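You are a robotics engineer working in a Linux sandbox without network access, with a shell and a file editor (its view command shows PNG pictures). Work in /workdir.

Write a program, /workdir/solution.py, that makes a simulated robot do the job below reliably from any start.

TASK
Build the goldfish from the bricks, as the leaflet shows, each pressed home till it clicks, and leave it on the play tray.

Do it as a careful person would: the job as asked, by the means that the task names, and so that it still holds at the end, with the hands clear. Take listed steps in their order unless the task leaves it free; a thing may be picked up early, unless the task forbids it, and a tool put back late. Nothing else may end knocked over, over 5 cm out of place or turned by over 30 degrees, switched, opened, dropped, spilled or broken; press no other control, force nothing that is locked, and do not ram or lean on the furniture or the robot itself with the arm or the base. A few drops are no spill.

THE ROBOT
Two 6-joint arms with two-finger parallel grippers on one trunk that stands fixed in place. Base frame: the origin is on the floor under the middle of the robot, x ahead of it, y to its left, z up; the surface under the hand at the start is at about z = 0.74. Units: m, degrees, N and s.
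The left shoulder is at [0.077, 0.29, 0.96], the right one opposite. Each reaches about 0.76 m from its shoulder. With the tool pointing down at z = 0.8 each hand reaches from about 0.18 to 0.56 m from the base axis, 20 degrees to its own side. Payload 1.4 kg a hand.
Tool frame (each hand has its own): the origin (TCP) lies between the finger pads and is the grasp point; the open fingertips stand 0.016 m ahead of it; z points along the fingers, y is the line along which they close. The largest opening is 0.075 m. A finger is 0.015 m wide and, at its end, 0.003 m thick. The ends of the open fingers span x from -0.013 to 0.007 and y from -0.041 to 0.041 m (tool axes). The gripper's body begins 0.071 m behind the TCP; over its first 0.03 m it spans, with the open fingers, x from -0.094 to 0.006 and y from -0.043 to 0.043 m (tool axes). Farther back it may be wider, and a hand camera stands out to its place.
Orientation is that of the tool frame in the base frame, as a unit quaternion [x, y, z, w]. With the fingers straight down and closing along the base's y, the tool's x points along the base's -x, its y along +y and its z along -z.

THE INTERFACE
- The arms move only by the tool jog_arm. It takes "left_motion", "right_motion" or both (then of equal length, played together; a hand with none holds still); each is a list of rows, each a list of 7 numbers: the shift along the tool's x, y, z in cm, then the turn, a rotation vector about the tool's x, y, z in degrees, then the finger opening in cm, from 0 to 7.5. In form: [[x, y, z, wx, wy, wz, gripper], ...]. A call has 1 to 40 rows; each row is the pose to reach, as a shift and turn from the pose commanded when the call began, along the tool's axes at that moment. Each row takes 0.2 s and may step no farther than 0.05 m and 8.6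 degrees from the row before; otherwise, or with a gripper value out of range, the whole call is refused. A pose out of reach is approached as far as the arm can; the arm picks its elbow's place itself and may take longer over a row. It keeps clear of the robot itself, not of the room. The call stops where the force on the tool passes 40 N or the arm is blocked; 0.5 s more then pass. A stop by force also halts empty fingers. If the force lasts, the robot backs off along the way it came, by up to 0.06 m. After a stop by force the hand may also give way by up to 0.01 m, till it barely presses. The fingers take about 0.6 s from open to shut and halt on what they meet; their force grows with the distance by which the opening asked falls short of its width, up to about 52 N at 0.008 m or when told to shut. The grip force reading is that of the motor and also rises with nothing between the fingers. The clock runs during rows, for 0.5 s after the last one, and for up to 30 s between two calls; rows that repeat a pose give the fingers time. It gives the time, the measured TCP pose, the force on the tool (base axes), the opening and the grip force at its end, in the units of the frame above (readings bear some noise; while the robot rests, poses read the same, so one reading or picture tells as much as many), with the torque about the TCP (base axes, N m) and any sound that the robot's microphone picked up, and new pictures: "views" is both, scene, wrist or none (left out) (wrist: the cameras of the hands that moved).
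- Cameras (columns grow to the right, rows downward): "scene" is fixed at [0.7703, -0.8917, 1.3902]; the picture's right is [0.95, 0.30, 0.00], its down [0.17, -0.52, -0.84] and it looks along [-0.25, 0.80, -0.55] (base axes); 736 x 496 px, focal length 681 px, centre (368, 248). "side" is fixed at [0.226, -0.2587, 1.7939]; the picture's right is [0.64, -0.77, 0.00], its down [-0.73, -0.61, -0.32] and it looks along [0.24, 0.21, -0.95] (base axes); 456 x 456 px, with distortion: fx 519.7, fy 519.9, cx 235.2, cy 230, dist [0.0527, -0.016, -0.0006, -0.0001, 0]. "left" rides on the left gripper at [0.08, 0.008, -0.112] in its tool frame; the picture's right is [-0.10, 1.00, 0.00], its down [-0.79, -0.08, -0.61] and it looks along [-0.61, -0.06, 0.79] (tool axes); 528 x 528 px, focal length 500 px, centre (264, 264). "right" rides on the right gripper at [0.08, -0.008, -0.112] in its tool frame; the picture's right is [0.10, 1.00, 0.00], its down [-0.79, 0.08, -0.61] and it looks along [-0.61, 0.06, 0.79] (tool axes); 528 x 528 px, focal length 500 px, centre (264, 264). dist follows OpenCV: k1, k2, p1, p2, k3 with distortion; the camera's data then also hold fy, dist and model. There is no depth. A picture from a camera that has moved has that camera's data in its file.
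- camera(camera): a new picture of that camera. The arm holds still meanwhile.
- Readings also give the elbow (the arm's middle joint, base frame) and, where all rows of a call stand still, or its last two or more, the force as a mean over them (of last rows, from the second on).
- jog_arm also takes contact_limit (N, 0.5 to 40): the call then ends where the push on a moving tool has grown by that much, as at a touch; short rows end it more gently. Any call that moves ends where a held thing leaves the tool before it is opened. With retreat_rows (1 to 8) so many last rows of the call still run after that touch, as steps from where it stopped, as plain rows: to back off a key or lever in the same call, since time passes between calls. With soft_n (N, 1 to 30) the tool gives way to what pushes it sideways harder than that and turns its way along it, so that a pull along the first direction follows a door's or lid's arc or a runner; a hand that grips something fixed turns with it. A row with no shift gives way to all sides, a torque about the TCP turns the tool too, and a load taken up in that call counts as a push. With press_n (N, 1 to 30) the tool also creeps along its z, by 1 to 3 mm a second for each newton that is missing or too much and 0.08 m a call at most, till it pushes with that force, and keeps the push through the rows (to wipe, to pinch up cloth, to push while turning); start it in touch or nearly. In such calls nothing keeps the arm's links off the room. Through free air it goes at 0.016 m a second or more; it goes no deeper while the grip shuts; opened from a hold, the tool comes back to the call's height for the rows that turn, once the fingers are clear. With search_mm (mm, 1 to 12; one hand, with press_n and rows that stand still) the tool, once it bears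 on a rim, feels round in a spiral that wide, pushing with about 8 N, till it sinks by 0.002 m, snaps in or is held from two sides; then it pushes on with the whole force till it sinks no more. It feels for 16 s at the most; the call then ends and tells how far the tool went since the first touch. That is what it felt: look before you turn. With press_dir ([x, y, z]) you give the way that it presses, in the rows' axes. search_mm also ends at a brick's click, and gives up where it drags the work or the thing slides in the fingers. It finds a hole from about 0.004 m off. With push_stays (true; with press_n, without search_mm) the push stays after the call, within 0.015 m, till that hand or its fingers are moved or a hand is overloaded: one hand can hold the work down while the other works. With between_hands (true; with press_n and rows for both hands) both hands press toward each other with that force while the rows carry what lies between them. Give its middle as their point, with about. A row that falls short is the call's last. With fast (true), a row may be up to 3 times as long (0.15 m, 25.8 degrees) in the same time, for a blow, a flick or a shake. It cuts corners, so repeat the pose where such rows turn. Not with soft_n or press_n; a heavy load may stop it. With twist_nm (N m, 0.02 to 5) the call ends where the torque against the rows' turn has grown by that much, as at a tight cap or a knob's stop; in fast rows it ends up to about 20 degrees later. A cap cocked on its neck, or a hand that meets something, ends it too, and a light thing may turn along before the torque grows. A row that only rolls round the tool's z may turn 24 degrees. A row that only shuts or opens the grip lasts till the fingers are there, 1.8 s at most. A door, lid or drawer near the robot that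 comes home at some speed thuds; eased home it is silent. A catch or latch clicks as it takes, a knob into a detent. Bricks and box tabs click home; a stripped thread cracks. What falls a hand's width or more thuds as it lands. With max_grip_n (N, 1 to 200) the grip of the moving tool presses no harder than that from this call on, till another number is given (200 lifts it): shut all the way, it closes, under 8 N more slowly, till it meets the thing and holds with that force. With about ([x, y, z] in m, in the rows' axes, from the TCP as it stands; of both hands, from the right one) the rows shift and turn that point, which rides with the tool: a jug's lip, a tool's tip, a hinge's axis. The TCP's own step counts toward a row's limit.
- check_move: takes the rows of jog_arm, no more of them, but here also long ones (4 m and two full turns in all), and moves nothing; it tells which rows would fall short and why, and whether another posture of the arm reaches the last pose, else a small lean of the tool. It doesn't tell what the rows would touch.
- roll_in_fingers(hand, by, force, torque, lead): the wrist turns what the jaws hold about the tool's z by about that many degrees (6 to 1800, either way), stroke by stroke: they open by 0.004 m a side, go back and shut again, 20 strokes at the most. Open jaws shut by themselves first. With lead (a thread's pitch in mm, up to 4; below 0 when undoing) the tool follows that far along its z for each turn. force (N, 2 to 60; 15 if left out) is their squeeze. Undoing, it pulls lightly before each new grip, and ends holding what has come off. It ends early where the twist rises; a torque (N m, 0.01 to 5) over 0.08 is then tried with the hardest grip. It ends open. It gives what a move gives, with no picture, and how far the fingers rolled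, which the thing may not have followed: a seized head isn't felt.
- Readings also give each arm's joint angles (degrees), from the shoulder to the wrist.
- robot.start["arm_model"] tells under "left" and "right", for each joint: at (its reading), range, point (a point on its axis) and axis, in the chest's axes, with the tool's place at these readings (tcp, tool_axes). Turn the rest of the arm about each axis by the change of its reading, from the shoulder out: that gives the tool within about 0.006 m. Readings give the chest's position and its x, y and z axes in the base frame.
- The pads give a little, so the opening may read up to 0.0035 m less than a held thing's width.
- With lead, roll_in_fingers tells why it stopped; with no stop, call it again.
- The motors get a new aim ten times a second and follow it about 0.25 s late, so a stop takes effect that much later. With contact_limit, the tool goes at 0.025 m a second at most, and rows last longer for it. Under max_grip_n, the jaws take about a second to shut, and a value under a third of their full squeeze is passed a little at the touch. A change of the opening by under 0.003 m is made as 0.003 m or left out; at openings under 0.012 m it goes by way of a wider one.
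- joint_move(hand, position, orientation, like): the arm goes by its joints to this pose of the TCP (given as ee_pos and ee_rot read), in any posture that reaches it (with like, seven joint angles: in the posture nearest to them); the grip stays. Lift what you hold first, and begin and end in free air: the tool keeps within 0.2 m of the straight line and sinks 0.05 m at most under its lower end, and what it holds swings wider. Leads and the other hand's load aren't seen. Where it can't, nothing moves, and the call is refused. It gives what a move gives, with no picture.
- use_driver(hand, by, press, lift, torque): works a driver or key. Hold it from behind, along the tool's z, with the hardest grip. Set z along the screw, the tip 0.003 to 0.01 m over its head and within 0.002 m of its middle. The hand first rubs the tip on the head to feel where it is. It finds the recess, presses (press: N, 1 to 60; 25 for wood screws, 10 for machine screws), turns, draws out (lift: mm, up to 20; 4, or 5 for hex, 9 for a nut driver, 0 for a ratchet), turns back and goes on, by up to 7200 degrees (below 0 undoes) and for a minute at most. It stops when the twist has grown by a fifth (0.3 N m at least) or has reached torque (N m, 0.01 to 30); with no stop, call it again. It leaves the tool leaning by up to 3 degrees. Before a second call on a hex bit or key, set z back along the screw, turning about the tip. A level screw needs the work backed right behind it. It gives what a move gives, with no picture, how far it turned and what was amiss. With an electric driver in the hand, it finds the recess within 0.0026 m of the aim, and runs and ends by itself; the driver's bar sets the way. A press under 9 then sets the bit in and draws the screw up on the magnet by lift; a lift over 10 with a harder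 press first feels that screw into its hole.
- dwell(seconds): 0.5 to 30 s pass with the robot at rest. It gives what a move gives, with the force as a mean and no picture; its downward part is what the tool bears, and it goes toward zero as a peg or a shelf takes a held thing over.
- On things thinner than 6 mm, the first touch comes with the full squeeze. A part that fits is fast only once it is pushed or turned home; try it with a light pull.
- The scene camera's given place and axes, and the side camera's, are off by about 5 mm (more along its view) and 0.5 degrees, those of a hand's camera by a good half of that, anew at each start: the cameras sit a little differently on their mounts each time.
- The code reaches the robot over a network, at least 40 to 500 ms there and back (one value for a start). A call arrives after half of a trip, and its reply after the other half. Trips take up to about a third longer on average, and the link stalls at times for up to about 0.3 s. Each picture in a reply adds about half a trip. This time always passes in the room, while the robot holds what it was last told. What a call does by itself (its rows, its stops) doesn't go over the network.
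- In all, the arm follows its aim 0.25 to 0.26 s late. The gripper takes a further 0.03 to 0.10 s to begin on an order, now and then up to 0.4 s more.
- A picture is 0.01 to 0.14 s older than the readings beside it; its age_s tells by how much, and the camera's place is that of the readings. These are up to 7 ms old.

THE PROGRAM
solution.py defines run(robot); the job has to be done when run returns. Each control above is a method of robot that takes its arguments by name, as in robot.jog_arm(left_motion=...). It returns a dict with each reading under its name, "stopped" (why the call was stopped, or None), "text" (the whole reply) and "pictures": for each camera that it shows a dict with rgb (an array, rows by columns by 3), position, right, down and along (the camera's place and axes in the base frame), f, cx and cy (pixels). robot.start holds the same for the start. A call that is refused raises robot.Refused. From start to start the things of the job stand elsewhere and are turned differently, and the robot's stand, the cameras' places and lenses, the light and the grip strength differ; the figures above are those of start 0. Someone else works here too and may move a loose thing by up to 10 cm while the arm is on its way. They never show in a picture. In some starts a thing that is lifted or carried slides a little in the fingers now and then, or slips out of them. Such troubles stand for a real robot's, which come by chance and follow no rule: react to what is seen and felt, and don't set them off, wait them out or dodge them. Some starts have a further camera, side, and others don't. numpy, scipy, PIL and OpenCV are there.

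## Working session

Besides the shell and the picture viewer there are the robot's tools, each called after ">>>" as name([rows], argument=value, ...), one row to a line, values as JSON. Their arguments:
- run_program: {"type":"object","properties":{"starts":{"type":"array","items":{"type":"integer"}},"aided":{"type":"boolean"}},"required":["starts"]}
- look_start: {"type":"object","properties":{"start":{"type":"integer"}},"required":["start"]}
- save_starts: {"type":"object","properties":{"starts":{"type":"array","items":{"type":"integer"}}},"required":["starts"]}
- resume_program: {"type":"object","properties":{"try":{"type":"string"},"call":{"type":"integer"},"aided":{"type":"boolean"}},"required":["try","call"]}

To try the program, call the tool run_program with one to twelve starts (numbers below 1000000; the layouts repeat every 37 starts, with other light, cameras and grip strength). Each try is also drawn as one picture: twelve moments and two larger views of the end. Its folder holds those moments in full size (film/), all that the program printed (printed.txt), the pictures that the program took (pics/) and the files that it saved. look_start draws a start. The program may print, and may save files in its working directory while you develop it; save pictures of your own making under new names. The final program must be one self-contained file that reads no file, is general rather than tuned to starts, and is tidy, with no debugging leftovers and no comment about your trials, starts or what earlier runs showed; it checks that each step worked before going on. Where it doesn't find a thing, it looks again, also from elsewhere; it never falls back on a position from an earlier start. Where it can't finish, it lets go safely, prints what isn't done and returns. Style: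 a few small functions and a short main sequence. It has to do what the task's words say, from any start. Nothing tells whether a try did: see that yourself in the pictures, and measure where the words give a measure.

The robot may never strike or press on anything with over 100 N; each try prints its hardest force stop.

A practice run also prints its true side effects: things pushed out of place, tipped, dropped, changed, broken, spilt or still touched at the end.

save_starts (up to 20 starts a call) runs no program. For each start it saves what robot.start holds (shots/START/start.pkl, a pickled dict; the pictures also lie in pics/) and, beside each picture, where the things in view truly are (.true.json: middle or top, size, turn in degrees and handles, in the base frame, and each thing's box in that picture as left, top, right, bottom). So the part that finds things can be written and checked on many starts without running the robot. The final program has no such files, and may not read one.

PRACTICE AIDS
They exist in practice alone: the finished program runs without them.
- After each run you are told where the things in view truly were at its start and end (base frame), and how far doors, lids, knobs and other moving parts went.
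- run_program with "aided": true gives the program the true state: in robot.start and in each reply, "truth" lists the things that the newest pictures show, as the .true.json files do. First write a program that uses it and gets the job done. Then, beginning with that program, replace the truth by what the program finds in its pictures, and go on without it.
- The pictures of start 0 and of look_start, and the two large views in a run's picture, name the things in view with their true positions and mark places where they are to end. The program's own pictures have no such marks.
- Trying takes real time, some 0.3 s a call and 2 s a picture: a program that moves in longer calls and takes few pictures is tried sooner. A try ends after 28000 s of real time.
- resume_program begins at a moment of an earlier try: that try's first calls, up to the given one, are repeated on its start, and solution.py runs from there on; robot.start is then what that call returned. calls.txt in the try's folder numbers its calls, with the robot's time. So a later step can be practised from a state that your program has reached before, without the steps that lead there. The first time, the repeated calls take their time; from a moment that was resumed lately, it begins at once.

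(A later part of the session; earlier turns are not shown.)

View /workdir/dev/m_0.png

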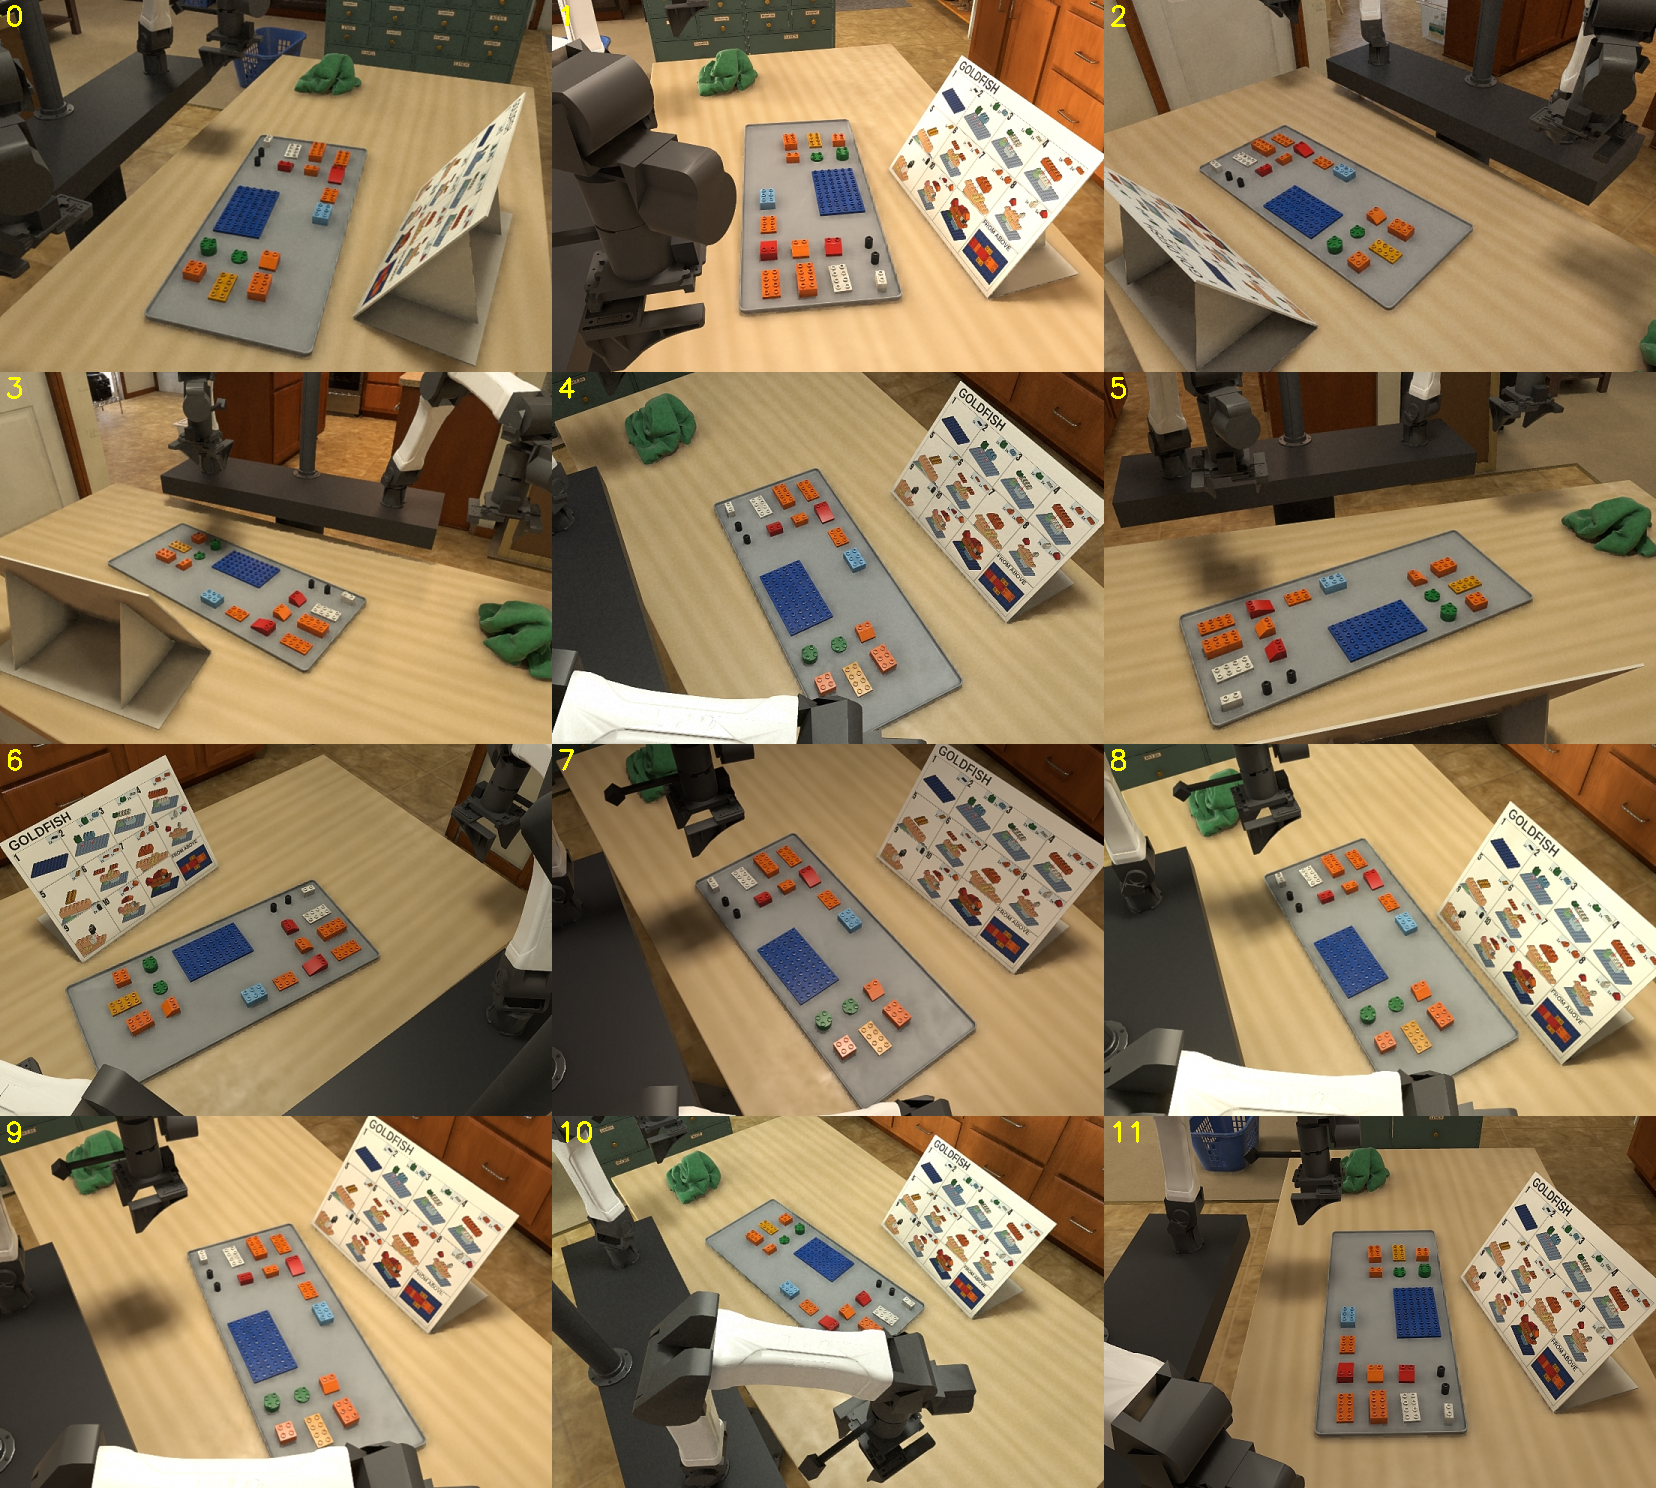

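View /workdir/dev/m_1.png

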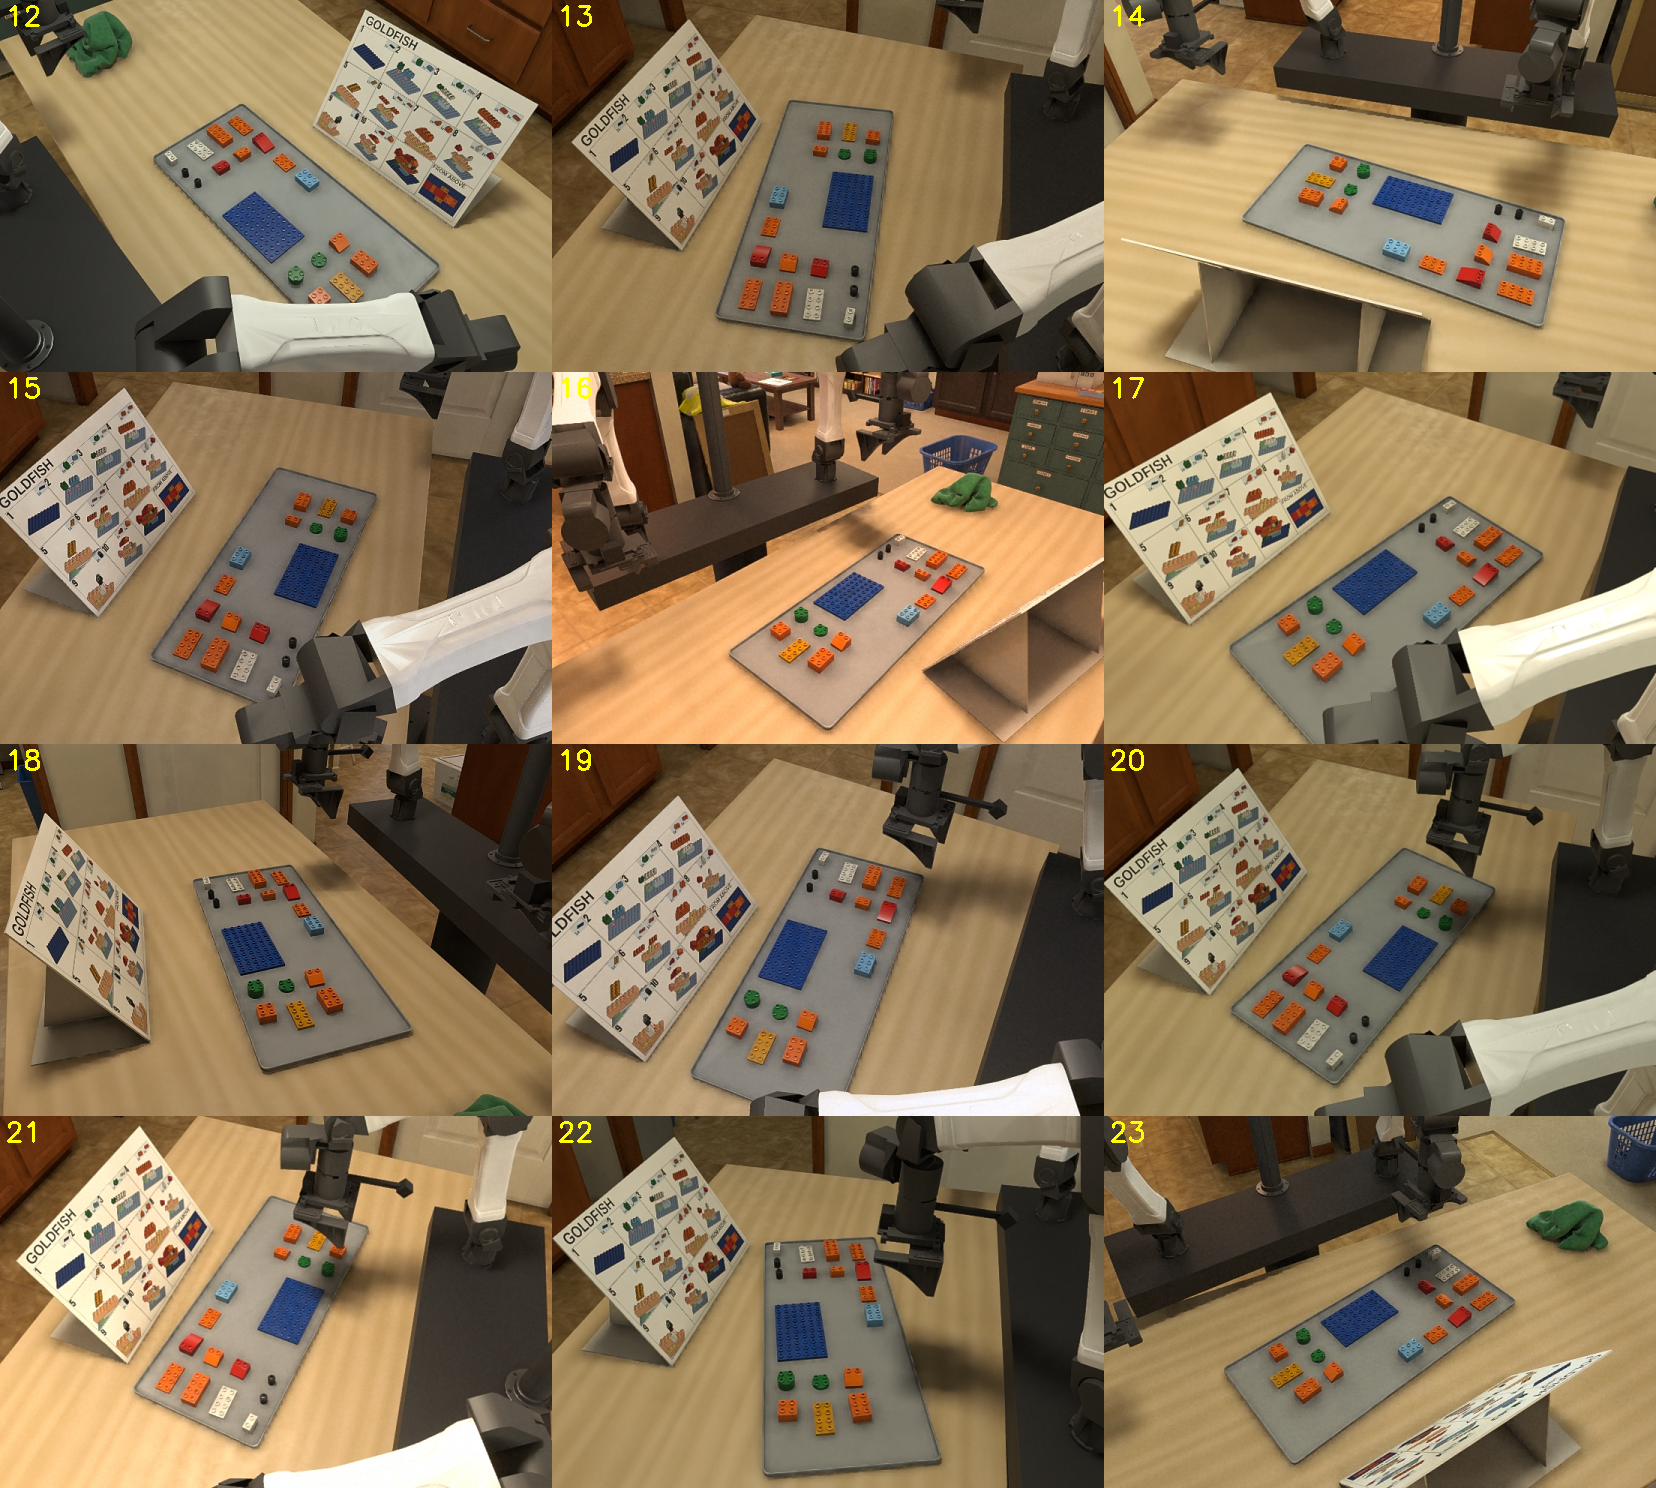

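View /workdir/dev/m_2.png

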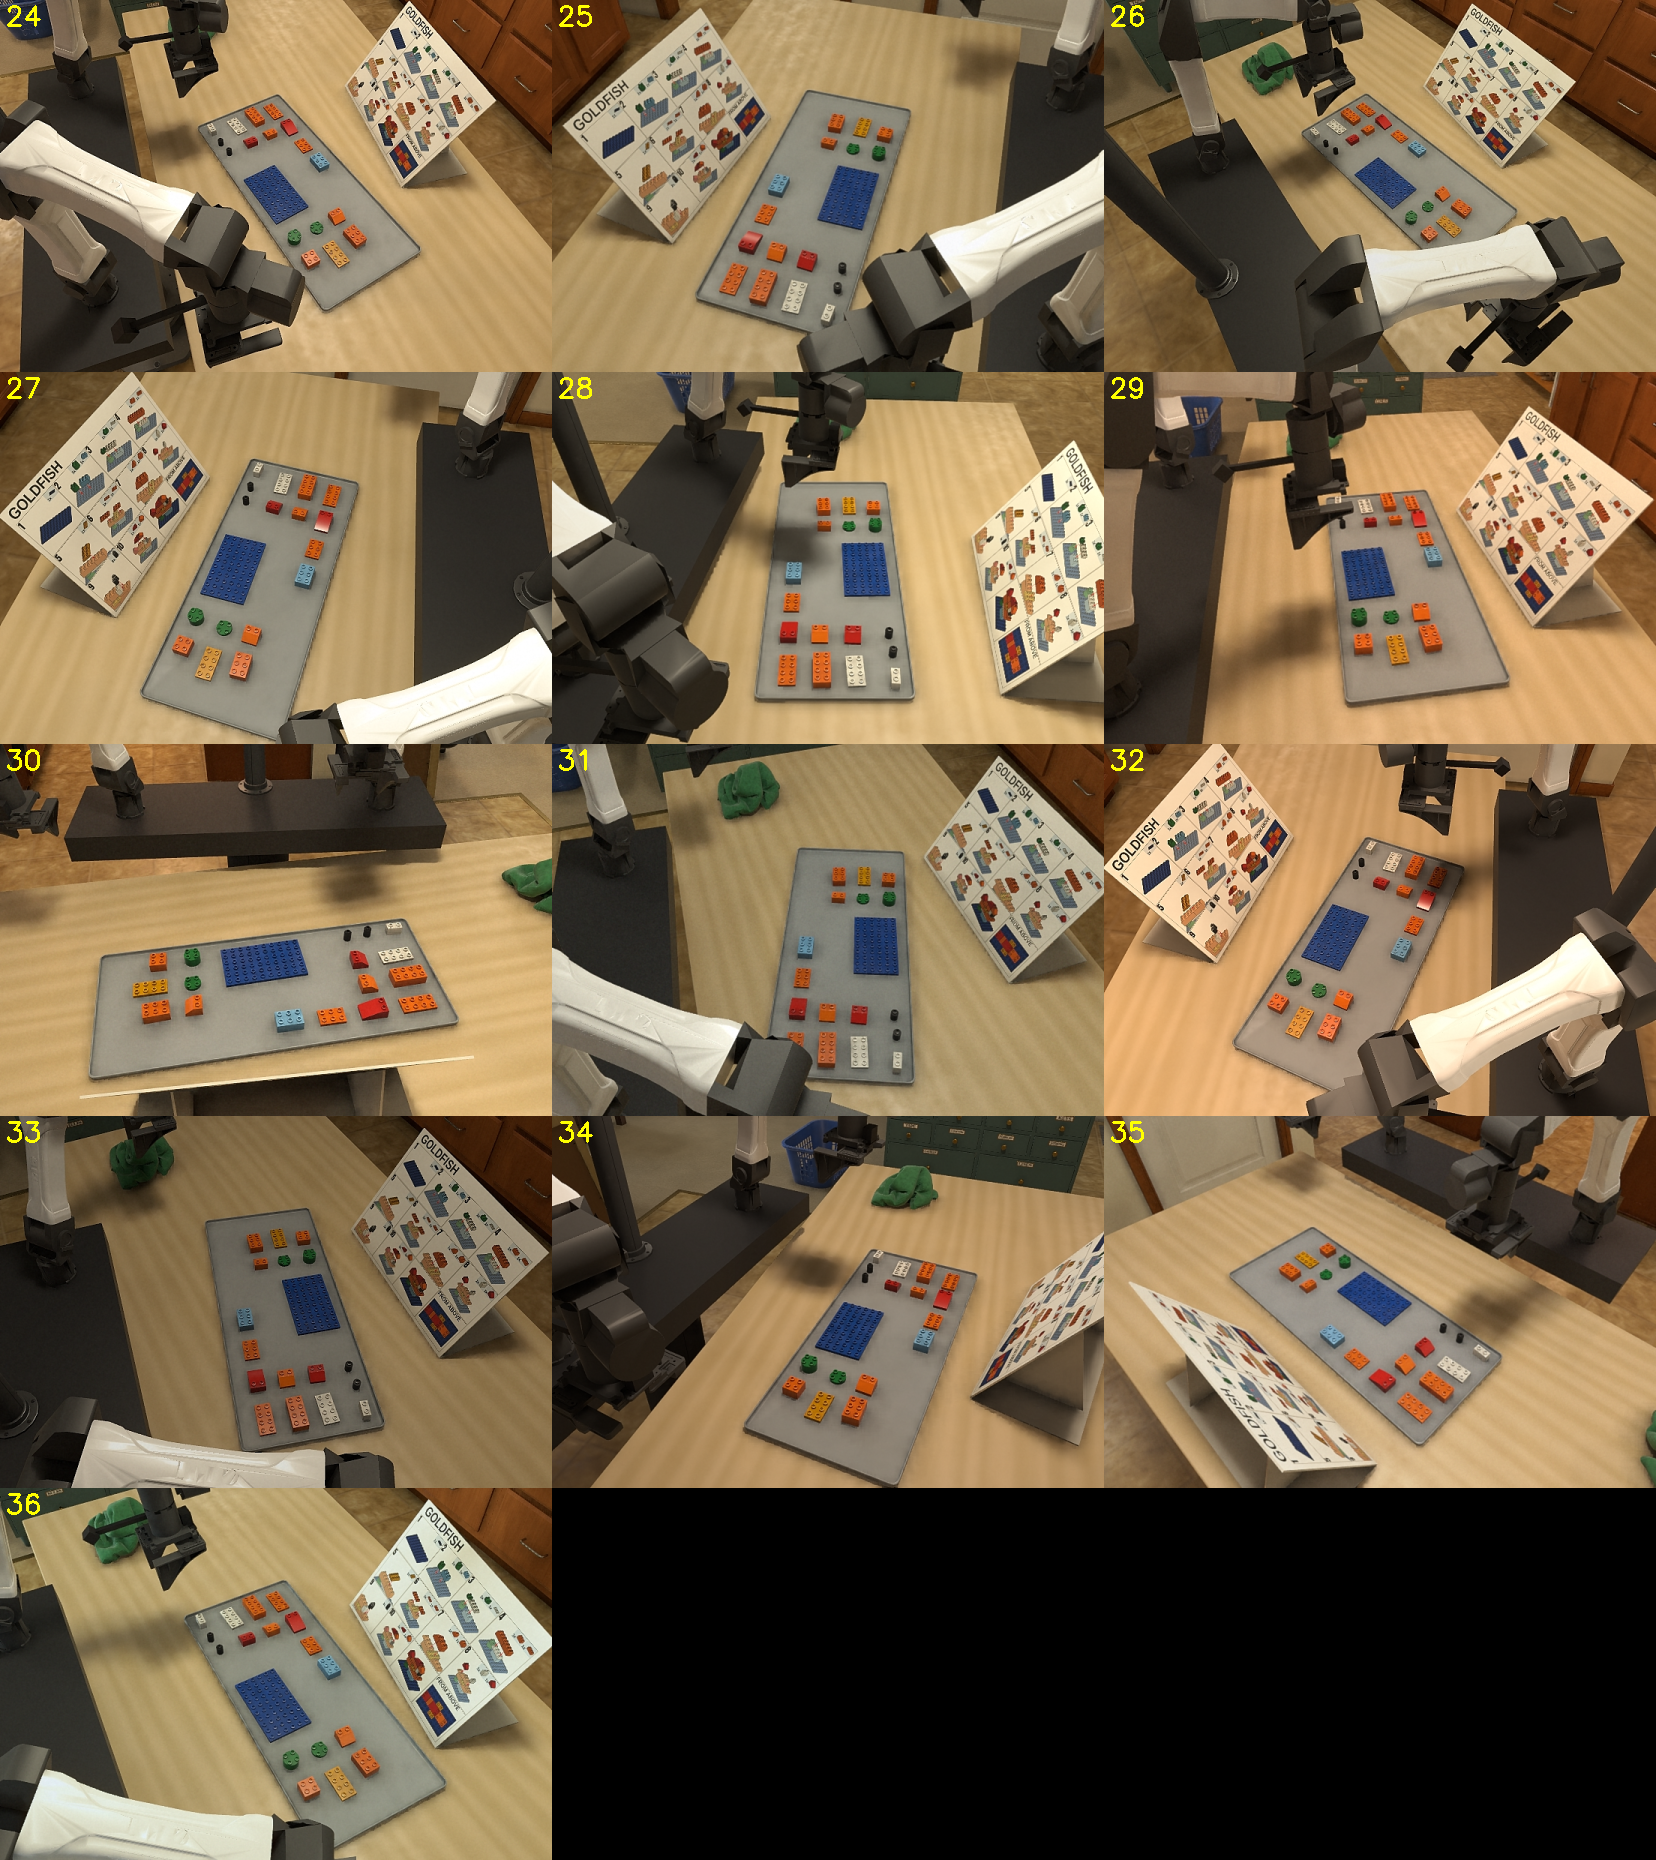

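```bash
cd /workdir; cat > dev/m2.py <<'E'
import pickle, numpy as np, cv2, json
from collections import defaultdict
rel=defaultdict(list)
for s in range(37):
    d=pickle.load(open(f'shots/{s}/start.pkl','rb'))
    L=json.load(open(f'shots/{s}/pics/000_scene.true.json'))['things']
    tr=[t for t in L if t['name']=='play tray'][0]
    a=np.radians(tr['yaw']);R=np.array([[np.cos(a),np.sin(a)],[-np.sin(a),np.cos(a)]])
    for t in L:
        if 'centre' in t:
            rel[t['name']].append([*(R@(np.array(t['centre'][:2])-tr['top'][:2])),(t['yaw']-tr['yaw']+90)%360-90])
    print(s, d['left_ee_pos'], d['right_ee_pos'], d['chest position'])
np.set_printoptions(precision=4,suppress=True)
for k,v in rel.items():
    v=np.array(v);print(k,len(v),v.mean(0),v.std(0))
E
python3 dev/m2.py
```

```text
0 [0.3056, 0.1413, 0.9564] [0.3126, -0.5395, 0.9576] [0.0, 0.0001, 0.9599]
1 [0.2501, 0.477, 1.0024] [0.2746, -0.4473, 1.0056] [0.0001, 0.0, 0.9599]
2 [0.2836, 0.4281, 0.9949] [0.2367, -0.4938, 0.9961] [-0.0, -0.0, 0.9602]
3 [0.3119, 0.5396, 0.9567] [0.3055, -0.1348, 1.0004] [-0.0001, 0.0001, 0.9599]
4 [0.2512, 0.4804, 1.0244] [0.2739, -0.4448, 0.9775] [0.0, 0.0, 0.96]
5 [0.2716, 0.4489, 0.9764] [0.3565, -0.17, 0.9565] [-0.0, 0.0001, 0.96]
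6 [0.2723, 0.4478, 0.9851] [0.3099, -0.543, 0.9585] [-0.0, -0.0002, 0.9602]
7 [0.3166, 0.2355, 1.0062] [0.291, -0.412, 0.9534] [-0.0001, -0.0001, 0.9598]
8 [0.2957, 0.2597, 0.9921] [0.2987, -0.4008, 0.9532] [0.0002, -0.0, 0.96]
9 [0.3129, 0.2421, 1.0197] [0.2856, -0.4285, 1.0084] [0.0, 0.0, 0.96]
10 [0.2437, 0.4867, 1.0057] [0.2782, -0.4378, 0.955] [-0.0, -0.0002, 0.9598]
11 [0.3296, 0.307, 0.9552] [0.299, -0.3977, 0.9548] [0.0001, -0.0001, 0.96]
12 [0.2482, 0.4824, 0.9869] [0.278, -0.4432, 0.9548] [0.0001, 0.0001, 0.96]
13 [0.2567, 0.4729, 0.9985] [0.2692, -0.4495, 0.9838] [0.0001, 0.0, 0.9601]
14 [0.3279, 0.2227, 0.9558] [0.3487, -0.4912, 0.9563] [0.0002, 0.0, 0.9599]
15 [0.2515, 0.4745, 0.9783] [0.2736, -0.4504, 0.9546] [0.0, 0.0001, 0.9601]
16 [0.3022, 0.2539, 1.0256] [0.2937, -0.4113, 0.9534] [-0.0001, 0.0, 0.96]
17 [0.2542, 0.4732, 0.9556] [0.2694, -0.4566, 0.9545] [-0.0001, 0.0001, 0.9599]
18 [0.2753, 0.4424, 1.0104] [0.3359, -0.2059, 0.956] [-0.0001, 0.0001, 0.96]
19 [0.2834, 0.4367, 0.983] [0.3722, -0.2227, 0.9567] [0.0, 0.0002, 0.96]
20 [0.2735, 0.4472, 1.0143] [0.3421, -0.1951, 0.9564] [0.0, 0.0001, 0.96]
21 [0.2876, 0.4247, 0.953] [0.3362, -0.2047, 0.956] [-0.0002, 0.0, 0.96]
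22 [0.3086, 0.1176, 0.9563] [0.2634, -0.4624, 0.9551] [0.0002, -0.0, 0.9599]
23 [0.3533, 0.1814, 0.9563] [0.3546, -0.4831, 0.9553] [0.0001, -0.0, 0.9599]
24 [0.3071, 0.1263, 0.9566] [0.2463, -0.4825, 0.9782] [-0.0, 0.0003, 0.9599]
25 [0.2438, 0.4823, 0.9768] [0.2793, -0.4389, 0.9925] [-0.0, -0.0002, 0.9601]
26 [0.3247, 0.2298, 0.992] [0.2991, -0.4068, 1.0028] [0.0, 0.0, 0.9599]
27 [0.2847, 0.4282, 0.9536] [0.2333, -0.4956, 1.0149] [-0.0001, 0.0, 0.9601]
28 [0.3097, 0.1291, 0.9567] [0.2728, -0.4467, 0.9832] [0.0001, 0.0001, 0.96]
29 [0.2413, 0.4894, 1.0034] [0.3223, -0.0865, 0.956] [0.0, 0.0, 0.9599]
30 [0.274, 0.1904, 1.0205] [0.2776, -0.4372, 0.9536] [-0.0001, 0.0, 0.96]
31 [0.2597, 0.464, 0.9973] [0.2632, -0.4591, 0.994] [-0.0001, 0.0, 0.9598]
32 [0.2743, 0.4484, 0.9544] [0.2914, -0.1623, 0.985] [-0.0001, 0.0001, 0.9601]
33 [0.2836, 0.5704, 0.9564] [0.2863, -0.424, 1.0018] [0.0001, 0.0002, 0.9598]
34 [0.3084, 0.2514, 1.0211] [0.3017, -0.3964, 0.9532] [0.0, -0.0001, 0.96]
35 [0.3424, 0.2043, 0.9555] [0.2771, -0.4437, 0.9532] [0.0001, 0.0001, 0.9601]
36 [0.3647, 0.2434, 0.9593] [0.2765, -0.4456, 0.9534] [-0.0, -0.0, 0.96]
blue base plate 37 [  0.0014  -0.0668 181.1892] [0.0005 0.0004 0.3917]
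light blue two-by-three brick 37 [-0.0208  0.0859 -0.5135] [0.0006 0.0004 0.4998]
green round brick 37 [ 0.1388 -0.0978  1.4865] [0.0007 0.0008 0.4998]
white two-by-four building plate 37 [-0.2623 -0.0377  3.1892] [0.0004 0.0015 0.3917]
green round plate 37 [  0.1421  -0.0359 181.8108] [0.0005 0.0009 0.3917]
orange two-by-four brick 37 [ -0.2637   0.0228 181.4865] [0.0005 0.0013 0.4998]
orange two-by-three brick 37 [  0.2099   0.0251 183.    ] [0.0004 0.0012 0.    ]
yellow two-by-four building plate 37 [  0.2215  -0.0377 180.5135] [0.0005 0.0013 0.4998]
orange two-by-three building plate 37 [-0.0985  0.0861 -0.8108] [0.0007 0.0006 0.3917]
orange two-by-four building plate 37 [-0.2607  0.0854  0.7568] [0.0006 0.0015 0.429 ]
orange two-by-two brick 37 [ 0.205  -0.0971 -2.4865] [0.0006 0.0012 0.4998]
orange two-by-two sloped brick 37 [ 0.1432  0.0225 -1.5135] [0.0004 0.0009 0.4998]
red two-by-two sloped brick 37 [ -0.1852  -0.0352 177.4595] [0.0004 0.001  0.4984]
white one-by-two brick 37 [-0.2817 -0.1076 -2.9189] [0.0007 0.0016 0.273 ]
black round brick 37 [ -0.2245  -0.1081 182.3243] [0.0006 0.0013 0.4681]
```

```bash
cd /workdir; cat > dev/kin.py <<'E'
import numpy as np, pickle
from scipy.spatial.transform import Rotation as Rot
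np.set_printoptions(precision=4,suppress=True,linewidth=160)
def fk(m,q):
    R=np.eye(3);t=np.zeros(3)
    for i in range(7):
        a=np.array(m['axis'][i],float)
        if not a.any(): continue
        a/=np.linalg.norm(a);p=np.array(m['point'][i])
        Ri=Rot.from_rotvec(a*np.radians(q[i]-m['at'][i])).as_matrix()
        t=t+R@(p-Ri@p);R=R@Ri
    return R@np.array(m['tcp'])+t+[0,0,0.96], R@np.array(m['tool_axes']).T
if __name__=='__main__':
    d=pickle.load(open('shots/0/start.pkl','rb'))
    for h in ('left','right'):
        m=d['arm_model'][h]
        for q in ([0,0,0,90,90,90,0],[0,0,0,90,0,90,0],[0,90,0,2,88,90,0],[0,0,0,2,0,90,0],[30,0,0,90,90,90,0],[0,0,0,90,90,60,0],[0,0,0,90,90,90,30]):
            p,R=fk(m,q);print(h,q,p,R.T.ravel())
E
python3 dev/kin.py
cat > solution.py <<'E'
import numpy as np
from scipy.spatial.transform import Rotation as Rot
import cv2
DOWN=Rot.from_quat([0,1,0,0]).as_matrix()
def pose(r,h): return np.array(r[h+'_ee_pos']),Rot.from_quat(r[h+'_ee_rot']).as_matrix()
def go(robot,r,h,p,R,g=7.5,views=None):
    p0,R0=pose(r,h)
    d=R0.T@(p-p0);w=Rot.from_matrix(R0.T@R).as_rotvec(degrees=True)
    n=int(max(np.linalg.norm(d)/0.03,np.linalg.norm(w)/6,1))+1
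    rows=[[*(d*100*k/n),*(w*k/n),g] for k in range(1,n+1)]
    kw={h+'_motion':rows}
    if views: kw['views']=views
    return robot.jog_arm(**kw)
def run(robot):
    r=robot.start
    for h,ys in (('left',(0.25,0.15,0.05)),('right',(-0.15,-0.05,0.02))):
        p0,R0=pose(r,h)
        for y in ys:
            R=Rot.from_euler('y',-25,degrees=True).as_matrix()@DOWN
            r=go(robot,r,h,np.array([0.55,y,0.97]),R,views='both')
            print(r['text'])
        r=go(robot,r,h,p0,R0)
E
```

```text
left [0, 0, 0, 90, 90, 90, 0] [0.281  0.3    1.0437] [-1.      0.      0.0001 -0.      1.      0.0001 -0.0001  0.     -1.    ]
left [0, 0, 0, 90, 0, 90, 0] [0.5652 0.3    1.2399] [-0.0001  0.0001 -1.     -0.0002  1.      0.0001  1.      0.0001 -0.0001]
left [0, 90, 0, 2, 88, 90, 0] [0.5469 0.3    0.7711] [-1.      0.      0.0001 -0.      1.      0.0001 -0.0001  0.     -1.    ]
left [0, 0, 0, 2, 0, 90, 0] [0.0811 0.3    1.7095] [ 0.9994  0.0002 -0.035  -0.0002  1.     -0.0001  0.035   0.      0.9994]
left [30, 0, 0, 90, 90, 90, 0] [0.2514 0.1895 1.0437] [-0.866   0.5     0.0001  0.5     0.866   0.0001 -0.0001  0.0001 -1.    ]
left [0, 0, 0, 90, 90, 60, 0] [0.281  0.2169 1.066 ] [-1.      0.      0.0001 -0.0001  0.8661 -0.4999 -0.0001 -0.5    -0.8661]
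left [0, 0, 0, 90, 90, 90, 30] [0.2869 0.278  1.0437] [-0.8661 -0.5     0.0001 -0.5     0.866   0.0002 -0.0001  0.     -1.    ]
right [0, 0, 0, 90, 90, 90, 0] [ 0.281  -0.3     1.0437] [-1.      0.0001  0.0001  0.0001  1.      0.0001 -0.0001  0.0001 -1.    ]
right [0, 0, 0, 90, 0, 90, 0] [ 0.5653 -0.3001  1.2399] [-0.0001  0.0001 -1.     -0.      1.      0.      1.     -0.     -0.0001]
right [0, 90, 0, 2, 88, 90, 0] [ 0.5469 -0.3001  0.7711] [-1.      0.0001  0.0001  0.0001  1.      0.0001 -0.0001  0.0001 -1.    ]
right [0, 0, 0, 2, 0, 90, 0] [ 0.081  -0.3     1.7096] [ 0.9994 -0.     -0.035   0.0001  1.     -0.0001  0.035   0.0001  0.9993]
right [30, 0, 0, 90, 90, 90, 0] [ 0.2514 -0.1895  1.0437] [-0.8661 -0.4999  0.0001 -0.4999  0.8661  0.0001 -0.0001  0.     -1.    ]
right [0, 0, 0, 90, 90, 60, 0] [ 0.281  -0.2169  1.0659] [-1.      0.0001  0.0002  0.0001  0.866   0.5001 -0.      0.5    -0.866 ]
right [0, 0, 0, 90, 90, 90, 30] [ 0.2869 -0.278   1.0437] [-0.8659  0.5001  0.0001  0.5001  0.866   0.0001 -0.0001  0.0001 -1.    ]
```

>>> run_program(starts=[4])

```text
start 4: the program ran to its end; ended at 19 s after 8 calls; force stops 0; side effects: none; picture: runs/004_start4/film.png
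truly, at the start (base frame, m): play tray top [0.516, -0.01, 0.744], turned -89.0 degrees; blue base plate middle [0.449, -0.012, 0.749], turned 92.0 degrees; light blue two-by-three brick middle [0.602, 0.012, 0.756], turned -90.0 degrees; green round brick middle [0.42, -0.15, 0.756], turned -88.0 degrees; white two-by-four building plate middle [0.476, 0.252, 0.749], turned -86.0 degrees; green round plate middle [0.482, -0.153, 0.749], turned 92.0 degrees; orange two-by-four brick middle [0.536, 0.254, 0.756], turned 92.0 degrees; orange two-by-three brick middle [0.543, -0.22, 0.756], turned 94.0 degrees; yellow two-by-four building plate middle [0.481, -0.232, 0.749], turned 91.0 degrees; orange two-by-three building plate middle [0.601, 0.089, 0.749], turned -90.0 degrees; orange two-by-four building plate middle [0.599, 0.251, 0.749], turned -89.0 degrees; orange two-by-two brick middle [0.421, -0.216, 0.756], turned -92.0 degrees; orange two-by-two sloped brick middle [0.54, -0.153, 0.756], turned -91.0 degrees; red two-by-two sloped brick middle [0.479, 0.175, 0.756], turned 88.0 degrees; white one-by-two brick middle [0.406, 0.27, 0.756], turned -92.0 degrees; black round brick middle [0.406, 0.213, 0.756], turned 93.0 degrees
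truly, at the end (base frame, m): play tray top [0.516, -0.01, 0.744], turned -89.0 degrees; blue base plate middle [0.449, -0.012, 0.749], turned 92.0 degrees; light blue two-by-three brick middle [0.602, 0.012, 0.756], turned -90.0 degrees; green round brick middle [0.42, -0.15, 0.756], turned -88.0 degrees; white two-by-four building plate middle [0.476, 0.252, 0.749], turned -86.0 degrees; green round plate middle [0.482, -0.153, 0.749], turned 92.0 degrees; orange two-by-four brick middle [0.536, 0.254, 0.756], turned 92.0 degrees; orange two-by-three brick middle [0.543, -0.22, 0.756], turned 94.0 degrees; yellow two-by-four building plate middle [0.481, -0.232, 0.749], turned 91.0 degrees; orange two-by-three building plate middle [0.601, 0.089, 0.749], turned -90.0 degrees; orange two-by-four building plate middle [0.599, 0.251, 0.749], turned -89.0 degrees; orange two-by-two brick middle [0.421, -0.216, 0.756], turned -92.0 degrees; orange two-by-two sloped brick middle [0.54, -0.153, 0.756], turned -91.0 degrees; red two-by-two sloped brick middle [0.479, 0.175, 0.756], turned 88.0 degrees; white one-by-two brick middle [0.406, 0.27, 0.756], turned -92.0 degrees; black round brick middle [0.406, 0.213, 0.756], turned 93.0 degrees
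.009, 0.004]
left_ft_force: [-1.7, -2.4, -2.0]
left_moment: [0.01, -0.05, 0.08]
left_grip_width: 0.0749
left_grip_force: 0.0
left_joint angles: [-36.6, 4.4, 0.0, 89.9, 84.8, 90.5, -35.9]
left_elbow: [0.092, 0.324, 1.2229]
right_ee_pos: [0.5501, -0.1515, 0.976]
right_ee_rot: [-0.001, 0.975, 0.007, 0.223]
right_ft_force: [3.0, 0.7, 1.3]
right_moment: [0.0, 0.08, 0.02]
right_grip_width: 0.0749
right_grip_force: 0.2
right_joint angles: [17.7, 44.5, 0.0, 44.6, 66.0, 96.8, 16.0]
right_elbow: [0.2549, -0.238, 1.1478]
right joints allow a turn about the tool's z of: [100.0, -140.0]
chest position: [0.0, 0.0, 0.96]
chest axes: [[1.0, 0.0, 0.0], [0.0, 1.0, 0.0], [0.0, 0.0, 1.0]]
clock: 14.7
left_ee_pos: [0.2501, 0.4756, 1.0245]
left_ee_rot: [-0.006, 1.0, 0.009, 0.004]
left_ft_force: [-1.5, -1.1, -1.6]
left_moment: [0.01, -0.04, 0.0]
left_grip_width: 0.0749
left_grip_force: 0.0
left_joint angles: [-36.6, 4.4, 0.0, 89.9, 84.8, 90.5, -35.9]
left_elbow: [0.092, 0.324, 1.2229]
right_ee_pos: [0.5479, -0.0972, 0.9642]
right_ee_rot: [-0.003, 0.978, -0.004, 0.209]
right_ft_force: [0.3, 0.0, 0.4]
right_moment: [0.01, 0.05, 0.04]
right_grip_width: 0.0749
right_grip_force: 0.0
right_joint angles: [23.9, 61.8, 0.0, 14.1, 82.0, 99.9, 21.7]
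right_elbow: [0.2909, -0.198, 1.0849]
right hand out of reach, approached as far as the arm can: row 3 (row 3: the arm can't take that pose from this posture; short by 0.022 m and 0.0 degrees)
right joints allow a turn about the tool's z of: [90.0, 0.0]
chest position: [0.0, 0.0, 0.96]
chest axes: [[1.0, 0.0, 0.0], [0.0, 1.0, 0.0], [0.0, 0.0, 1.0]]
clock: 15.5
left_ee_pos: [0.2501, 0.4756, 1.0245]
left_ee_rot: [-0.006, 1.0, 0.009, 0.004]
left_ft_force: [-1.6, -1.7, -0.7]
left_moment: [0.0, 0.02, 0.03]
left_grip_width: 0.0749
left_grip_force: 0.2
left_joint angles: [-36.6, 4.4, 0.0, 89.9, 84.8, 90.5, -35.9]
left_elbow: [0.092, 0.324, 1.2229]
right_ee_pos: [0.5468, -0.0948, 0.9638]
right_ee_rot: [-0.002, 0.978, -0.004, 0.209]
right_ft_force: [0.4, -0.1, -0.4]
right_moment: [-0.02, 0.07, 0.01]
right_grip_width: 0.0749
right_grip_force: 0.1
right_joint angles: [24.2, 62.1, 0.0, 13.5, 82.4, 100.0, 22.0]
right_elbow: [0.2908, -0.1958, 1.0829]
right hand out of reach, approached as far as the arm can: row 1 (row 1: the arm can't take that pose from this posture; short by 0.026 m and 0.0 degrees)
right joints allow a turn about the tool's z of: [90.0, 0.0]
chest position: [0.0, 0.0, 0.96]
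chest axes: [[1.0, 0.0, 0.0], [0.0, 1.0, 0.0], [0.0, 0.0, 1.0]]
```

```bash
cd /workdir; ls -R runs/004_start4; cat runs/004_start4/calls.txt | cut -c1-300; head -60 runs/004_start4/printed.txt; python3 -c "
import cv2,glob,numpy as np
fs=sorted(glob.glob('runs/004_start4/pics/*left.png')+glob.glob('runs/004_start4/pics/*right.png'))
print(fs)
ims=[cv2.imread(f) for f in fs if '000' not in f.split('/')[-1]]
while len(ims)%3: ims.append(ims[0]*0)
cv2.imwrite('dev/v.png',np.vstack([np.hstack(ims[i:i+3]) for i in range(0,len(ims),3)]))
"
```

```text
runs/004_start4:
calls.txt
film
film.png
pics
printed.txt
solution.py

runs/004_start4/film:
00_0s.png
01_3s.png
02_3s.png
03_5s.png
04_6s.png
05_6s.png
06_13s.png
07_13s.png
08_15s.png
09_16s.png
10_16s.png
11_19s.png

runs/004_start4/pics:
000_left.json
000_left.png
000_right.json
000_right.png
000_scene.json
000_scene.png
000_side.json
000_side.png
001_left.json
001_left.png
001_scene.json
001_scene.png
002_left.json
002_left.png
002_scene.json
002_scene.png
003_left.json
003_left.png
003_scene.json
003_scene.png
005_right.json
005_right.png
005_scene.json
005_scene.png
006_right.json
006_right.png
006_scene.json
006_scene.png
007_right.json
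007_right.png
007_scene.json
007_scene.png
1 3.2 s jog_arm
2 4.7 s jog_arm
3 6.0 s jog_arm
4 10.1 s jog_arm
5 13.5 s jog_arm
6 14.7 s jog_arm
7 15.5 s jog_arm
8 19.1 s jog_arm
clock: 3.2
left_ee_pos: [0.5468, 0.2514, 0.9724]
left_ee_rot: [0.002, 0.977, -0.004, 0.214]
left_ft_force: [-6.3, 1.1, -2.9]
left_moment: [-0.06, 0.02, -0.08]
left_grip_width: 0.0749
left_grip_force: 0.1
left_joint angles: [5.9, 37.3, 0.0, 57.5, 60.6, 92.0, 5.2]
left_elbow: [0.239, 0.281, 1.1699]
right_ee_pos: [0.274, -0.4447, 0.9775]
right_ee_rot: [0.003, 1.0, -0.007, -0.004]
right_ft_force: [0.0, 0.0, 0.0]
right_moment: [0.02, 0.02, 0.0]
right_grip_width: 0.0749
right_grip_force: 0.0
right_joint angles: [-28.8, 5.2, 0.0, 99.8, 75.0, 91.0, -28.5]
right_elbow: [0.099, -0.3211, 1.223]
left joints allow a turn about the tool's z of: [120.0, -110.0]
chest position: [0.0, 0.0, 0.96]
chest axes: [[1.0, 0.0, 0.0], [0.0, 1.0, 0.0], [0.0, 0.0, 1.0]]
clock: 4.7
left_ee_pos: [0.5523, 0.1495, 0.9709]
left_ee_rot: [0.001, 0.975, -0.002, 0.221]
left_ft_force: [-6.8, 3.3, -2.4]
left_moment: [-0.01, 0.0, -0.04]
left_grip_width: 0.0749
left_grip_force: 0.1
left_joint angles: [18.0, 45.9, 0.0, 43.3, 66.4, 97.4, 16.3]
left_elbow: [0.2592, 0.2349, 1.1439]
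right_ee_pos: [0.274, -0.4447, 0.9775]
right_ee_rot: [0.003, 1.0, -0.007, -0.004]
right_ft_force: [0.1, -0.8, -1.2]
right_moment: [0.0, -0.02, -0.02]
right_grip_width: 0.0749
right_grip_force: 0.2
right_joint angles: [-28.8, 5.2, 0.0, 99.8, 75.0, 91.0, -28.5]
right_elbow: [0.099, -0.3211, 1.223]
left joints allow a turn about the tool's z of: [140.0, -100.0]
chest position: [0.0, 0.0, 0.96]
chest axes: [[1.0, 0.0, 0.0], [0.0, 1.0, 0.0], [0.0, 0.0, 1.0]]
clock: 6.0
left_ee_pos: [0.5527, 0.0994, 0.9696]
left_ee_rot: [0.0, 0.975, 0.0, 0.221]
left_ft_force: [-4.0, 2.0, -1.2]
left_moment: [-0.06, -0.02, -0.04]
left_grip_width: 0.0749
left_grip_force: 0.0
left_joint angles: [23.5, 58.9, 0.0, 19.0, 78.5, 99.9, 21.4]
left_elbow: [0.286, 0.2018, 1.0959]
left hand out of reach, approached as far as the arm can: row 3 (row 3: the arm can't take that pose from this posture; short by 0.025 m and 0.0 degrees)
right_ee_pos: [0.2742, -0.4444, 0.9775]
right_ee_rot: [0.002, 1.0, -0.007, -0.004]
right_ft_force: [-0.7, 0.2, 0.1]
right_moment: [0.01, 0.01, -0.01]
right_grip_width: 0.0749
right_grip_force: 0.1
right_joint angles: [-28.7, 5.2, 0.0, 99.8, 75.0, 91.0, -28.5]
right_elbow: [0.099, -0.3211, 1.223]
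left joints allow a turn about the tool's z of: [0.0, 0.0]
chest position: [0.0, 0.0, 0.96]
['runs/004_start4/pics/000_left.png', 'runs/004_start4/pics/000_right.png', 'runs/004_start4/pics/001_left.png', 'runs/004_start4/pics/002_left.png', 'runs/004_start4/pics/003_left.png', 'runs/004_start4/pics/005_right.png', 'runs/004_start4/pics/006_right.png', 'runs/004_start4/pics/007_right.png']
```

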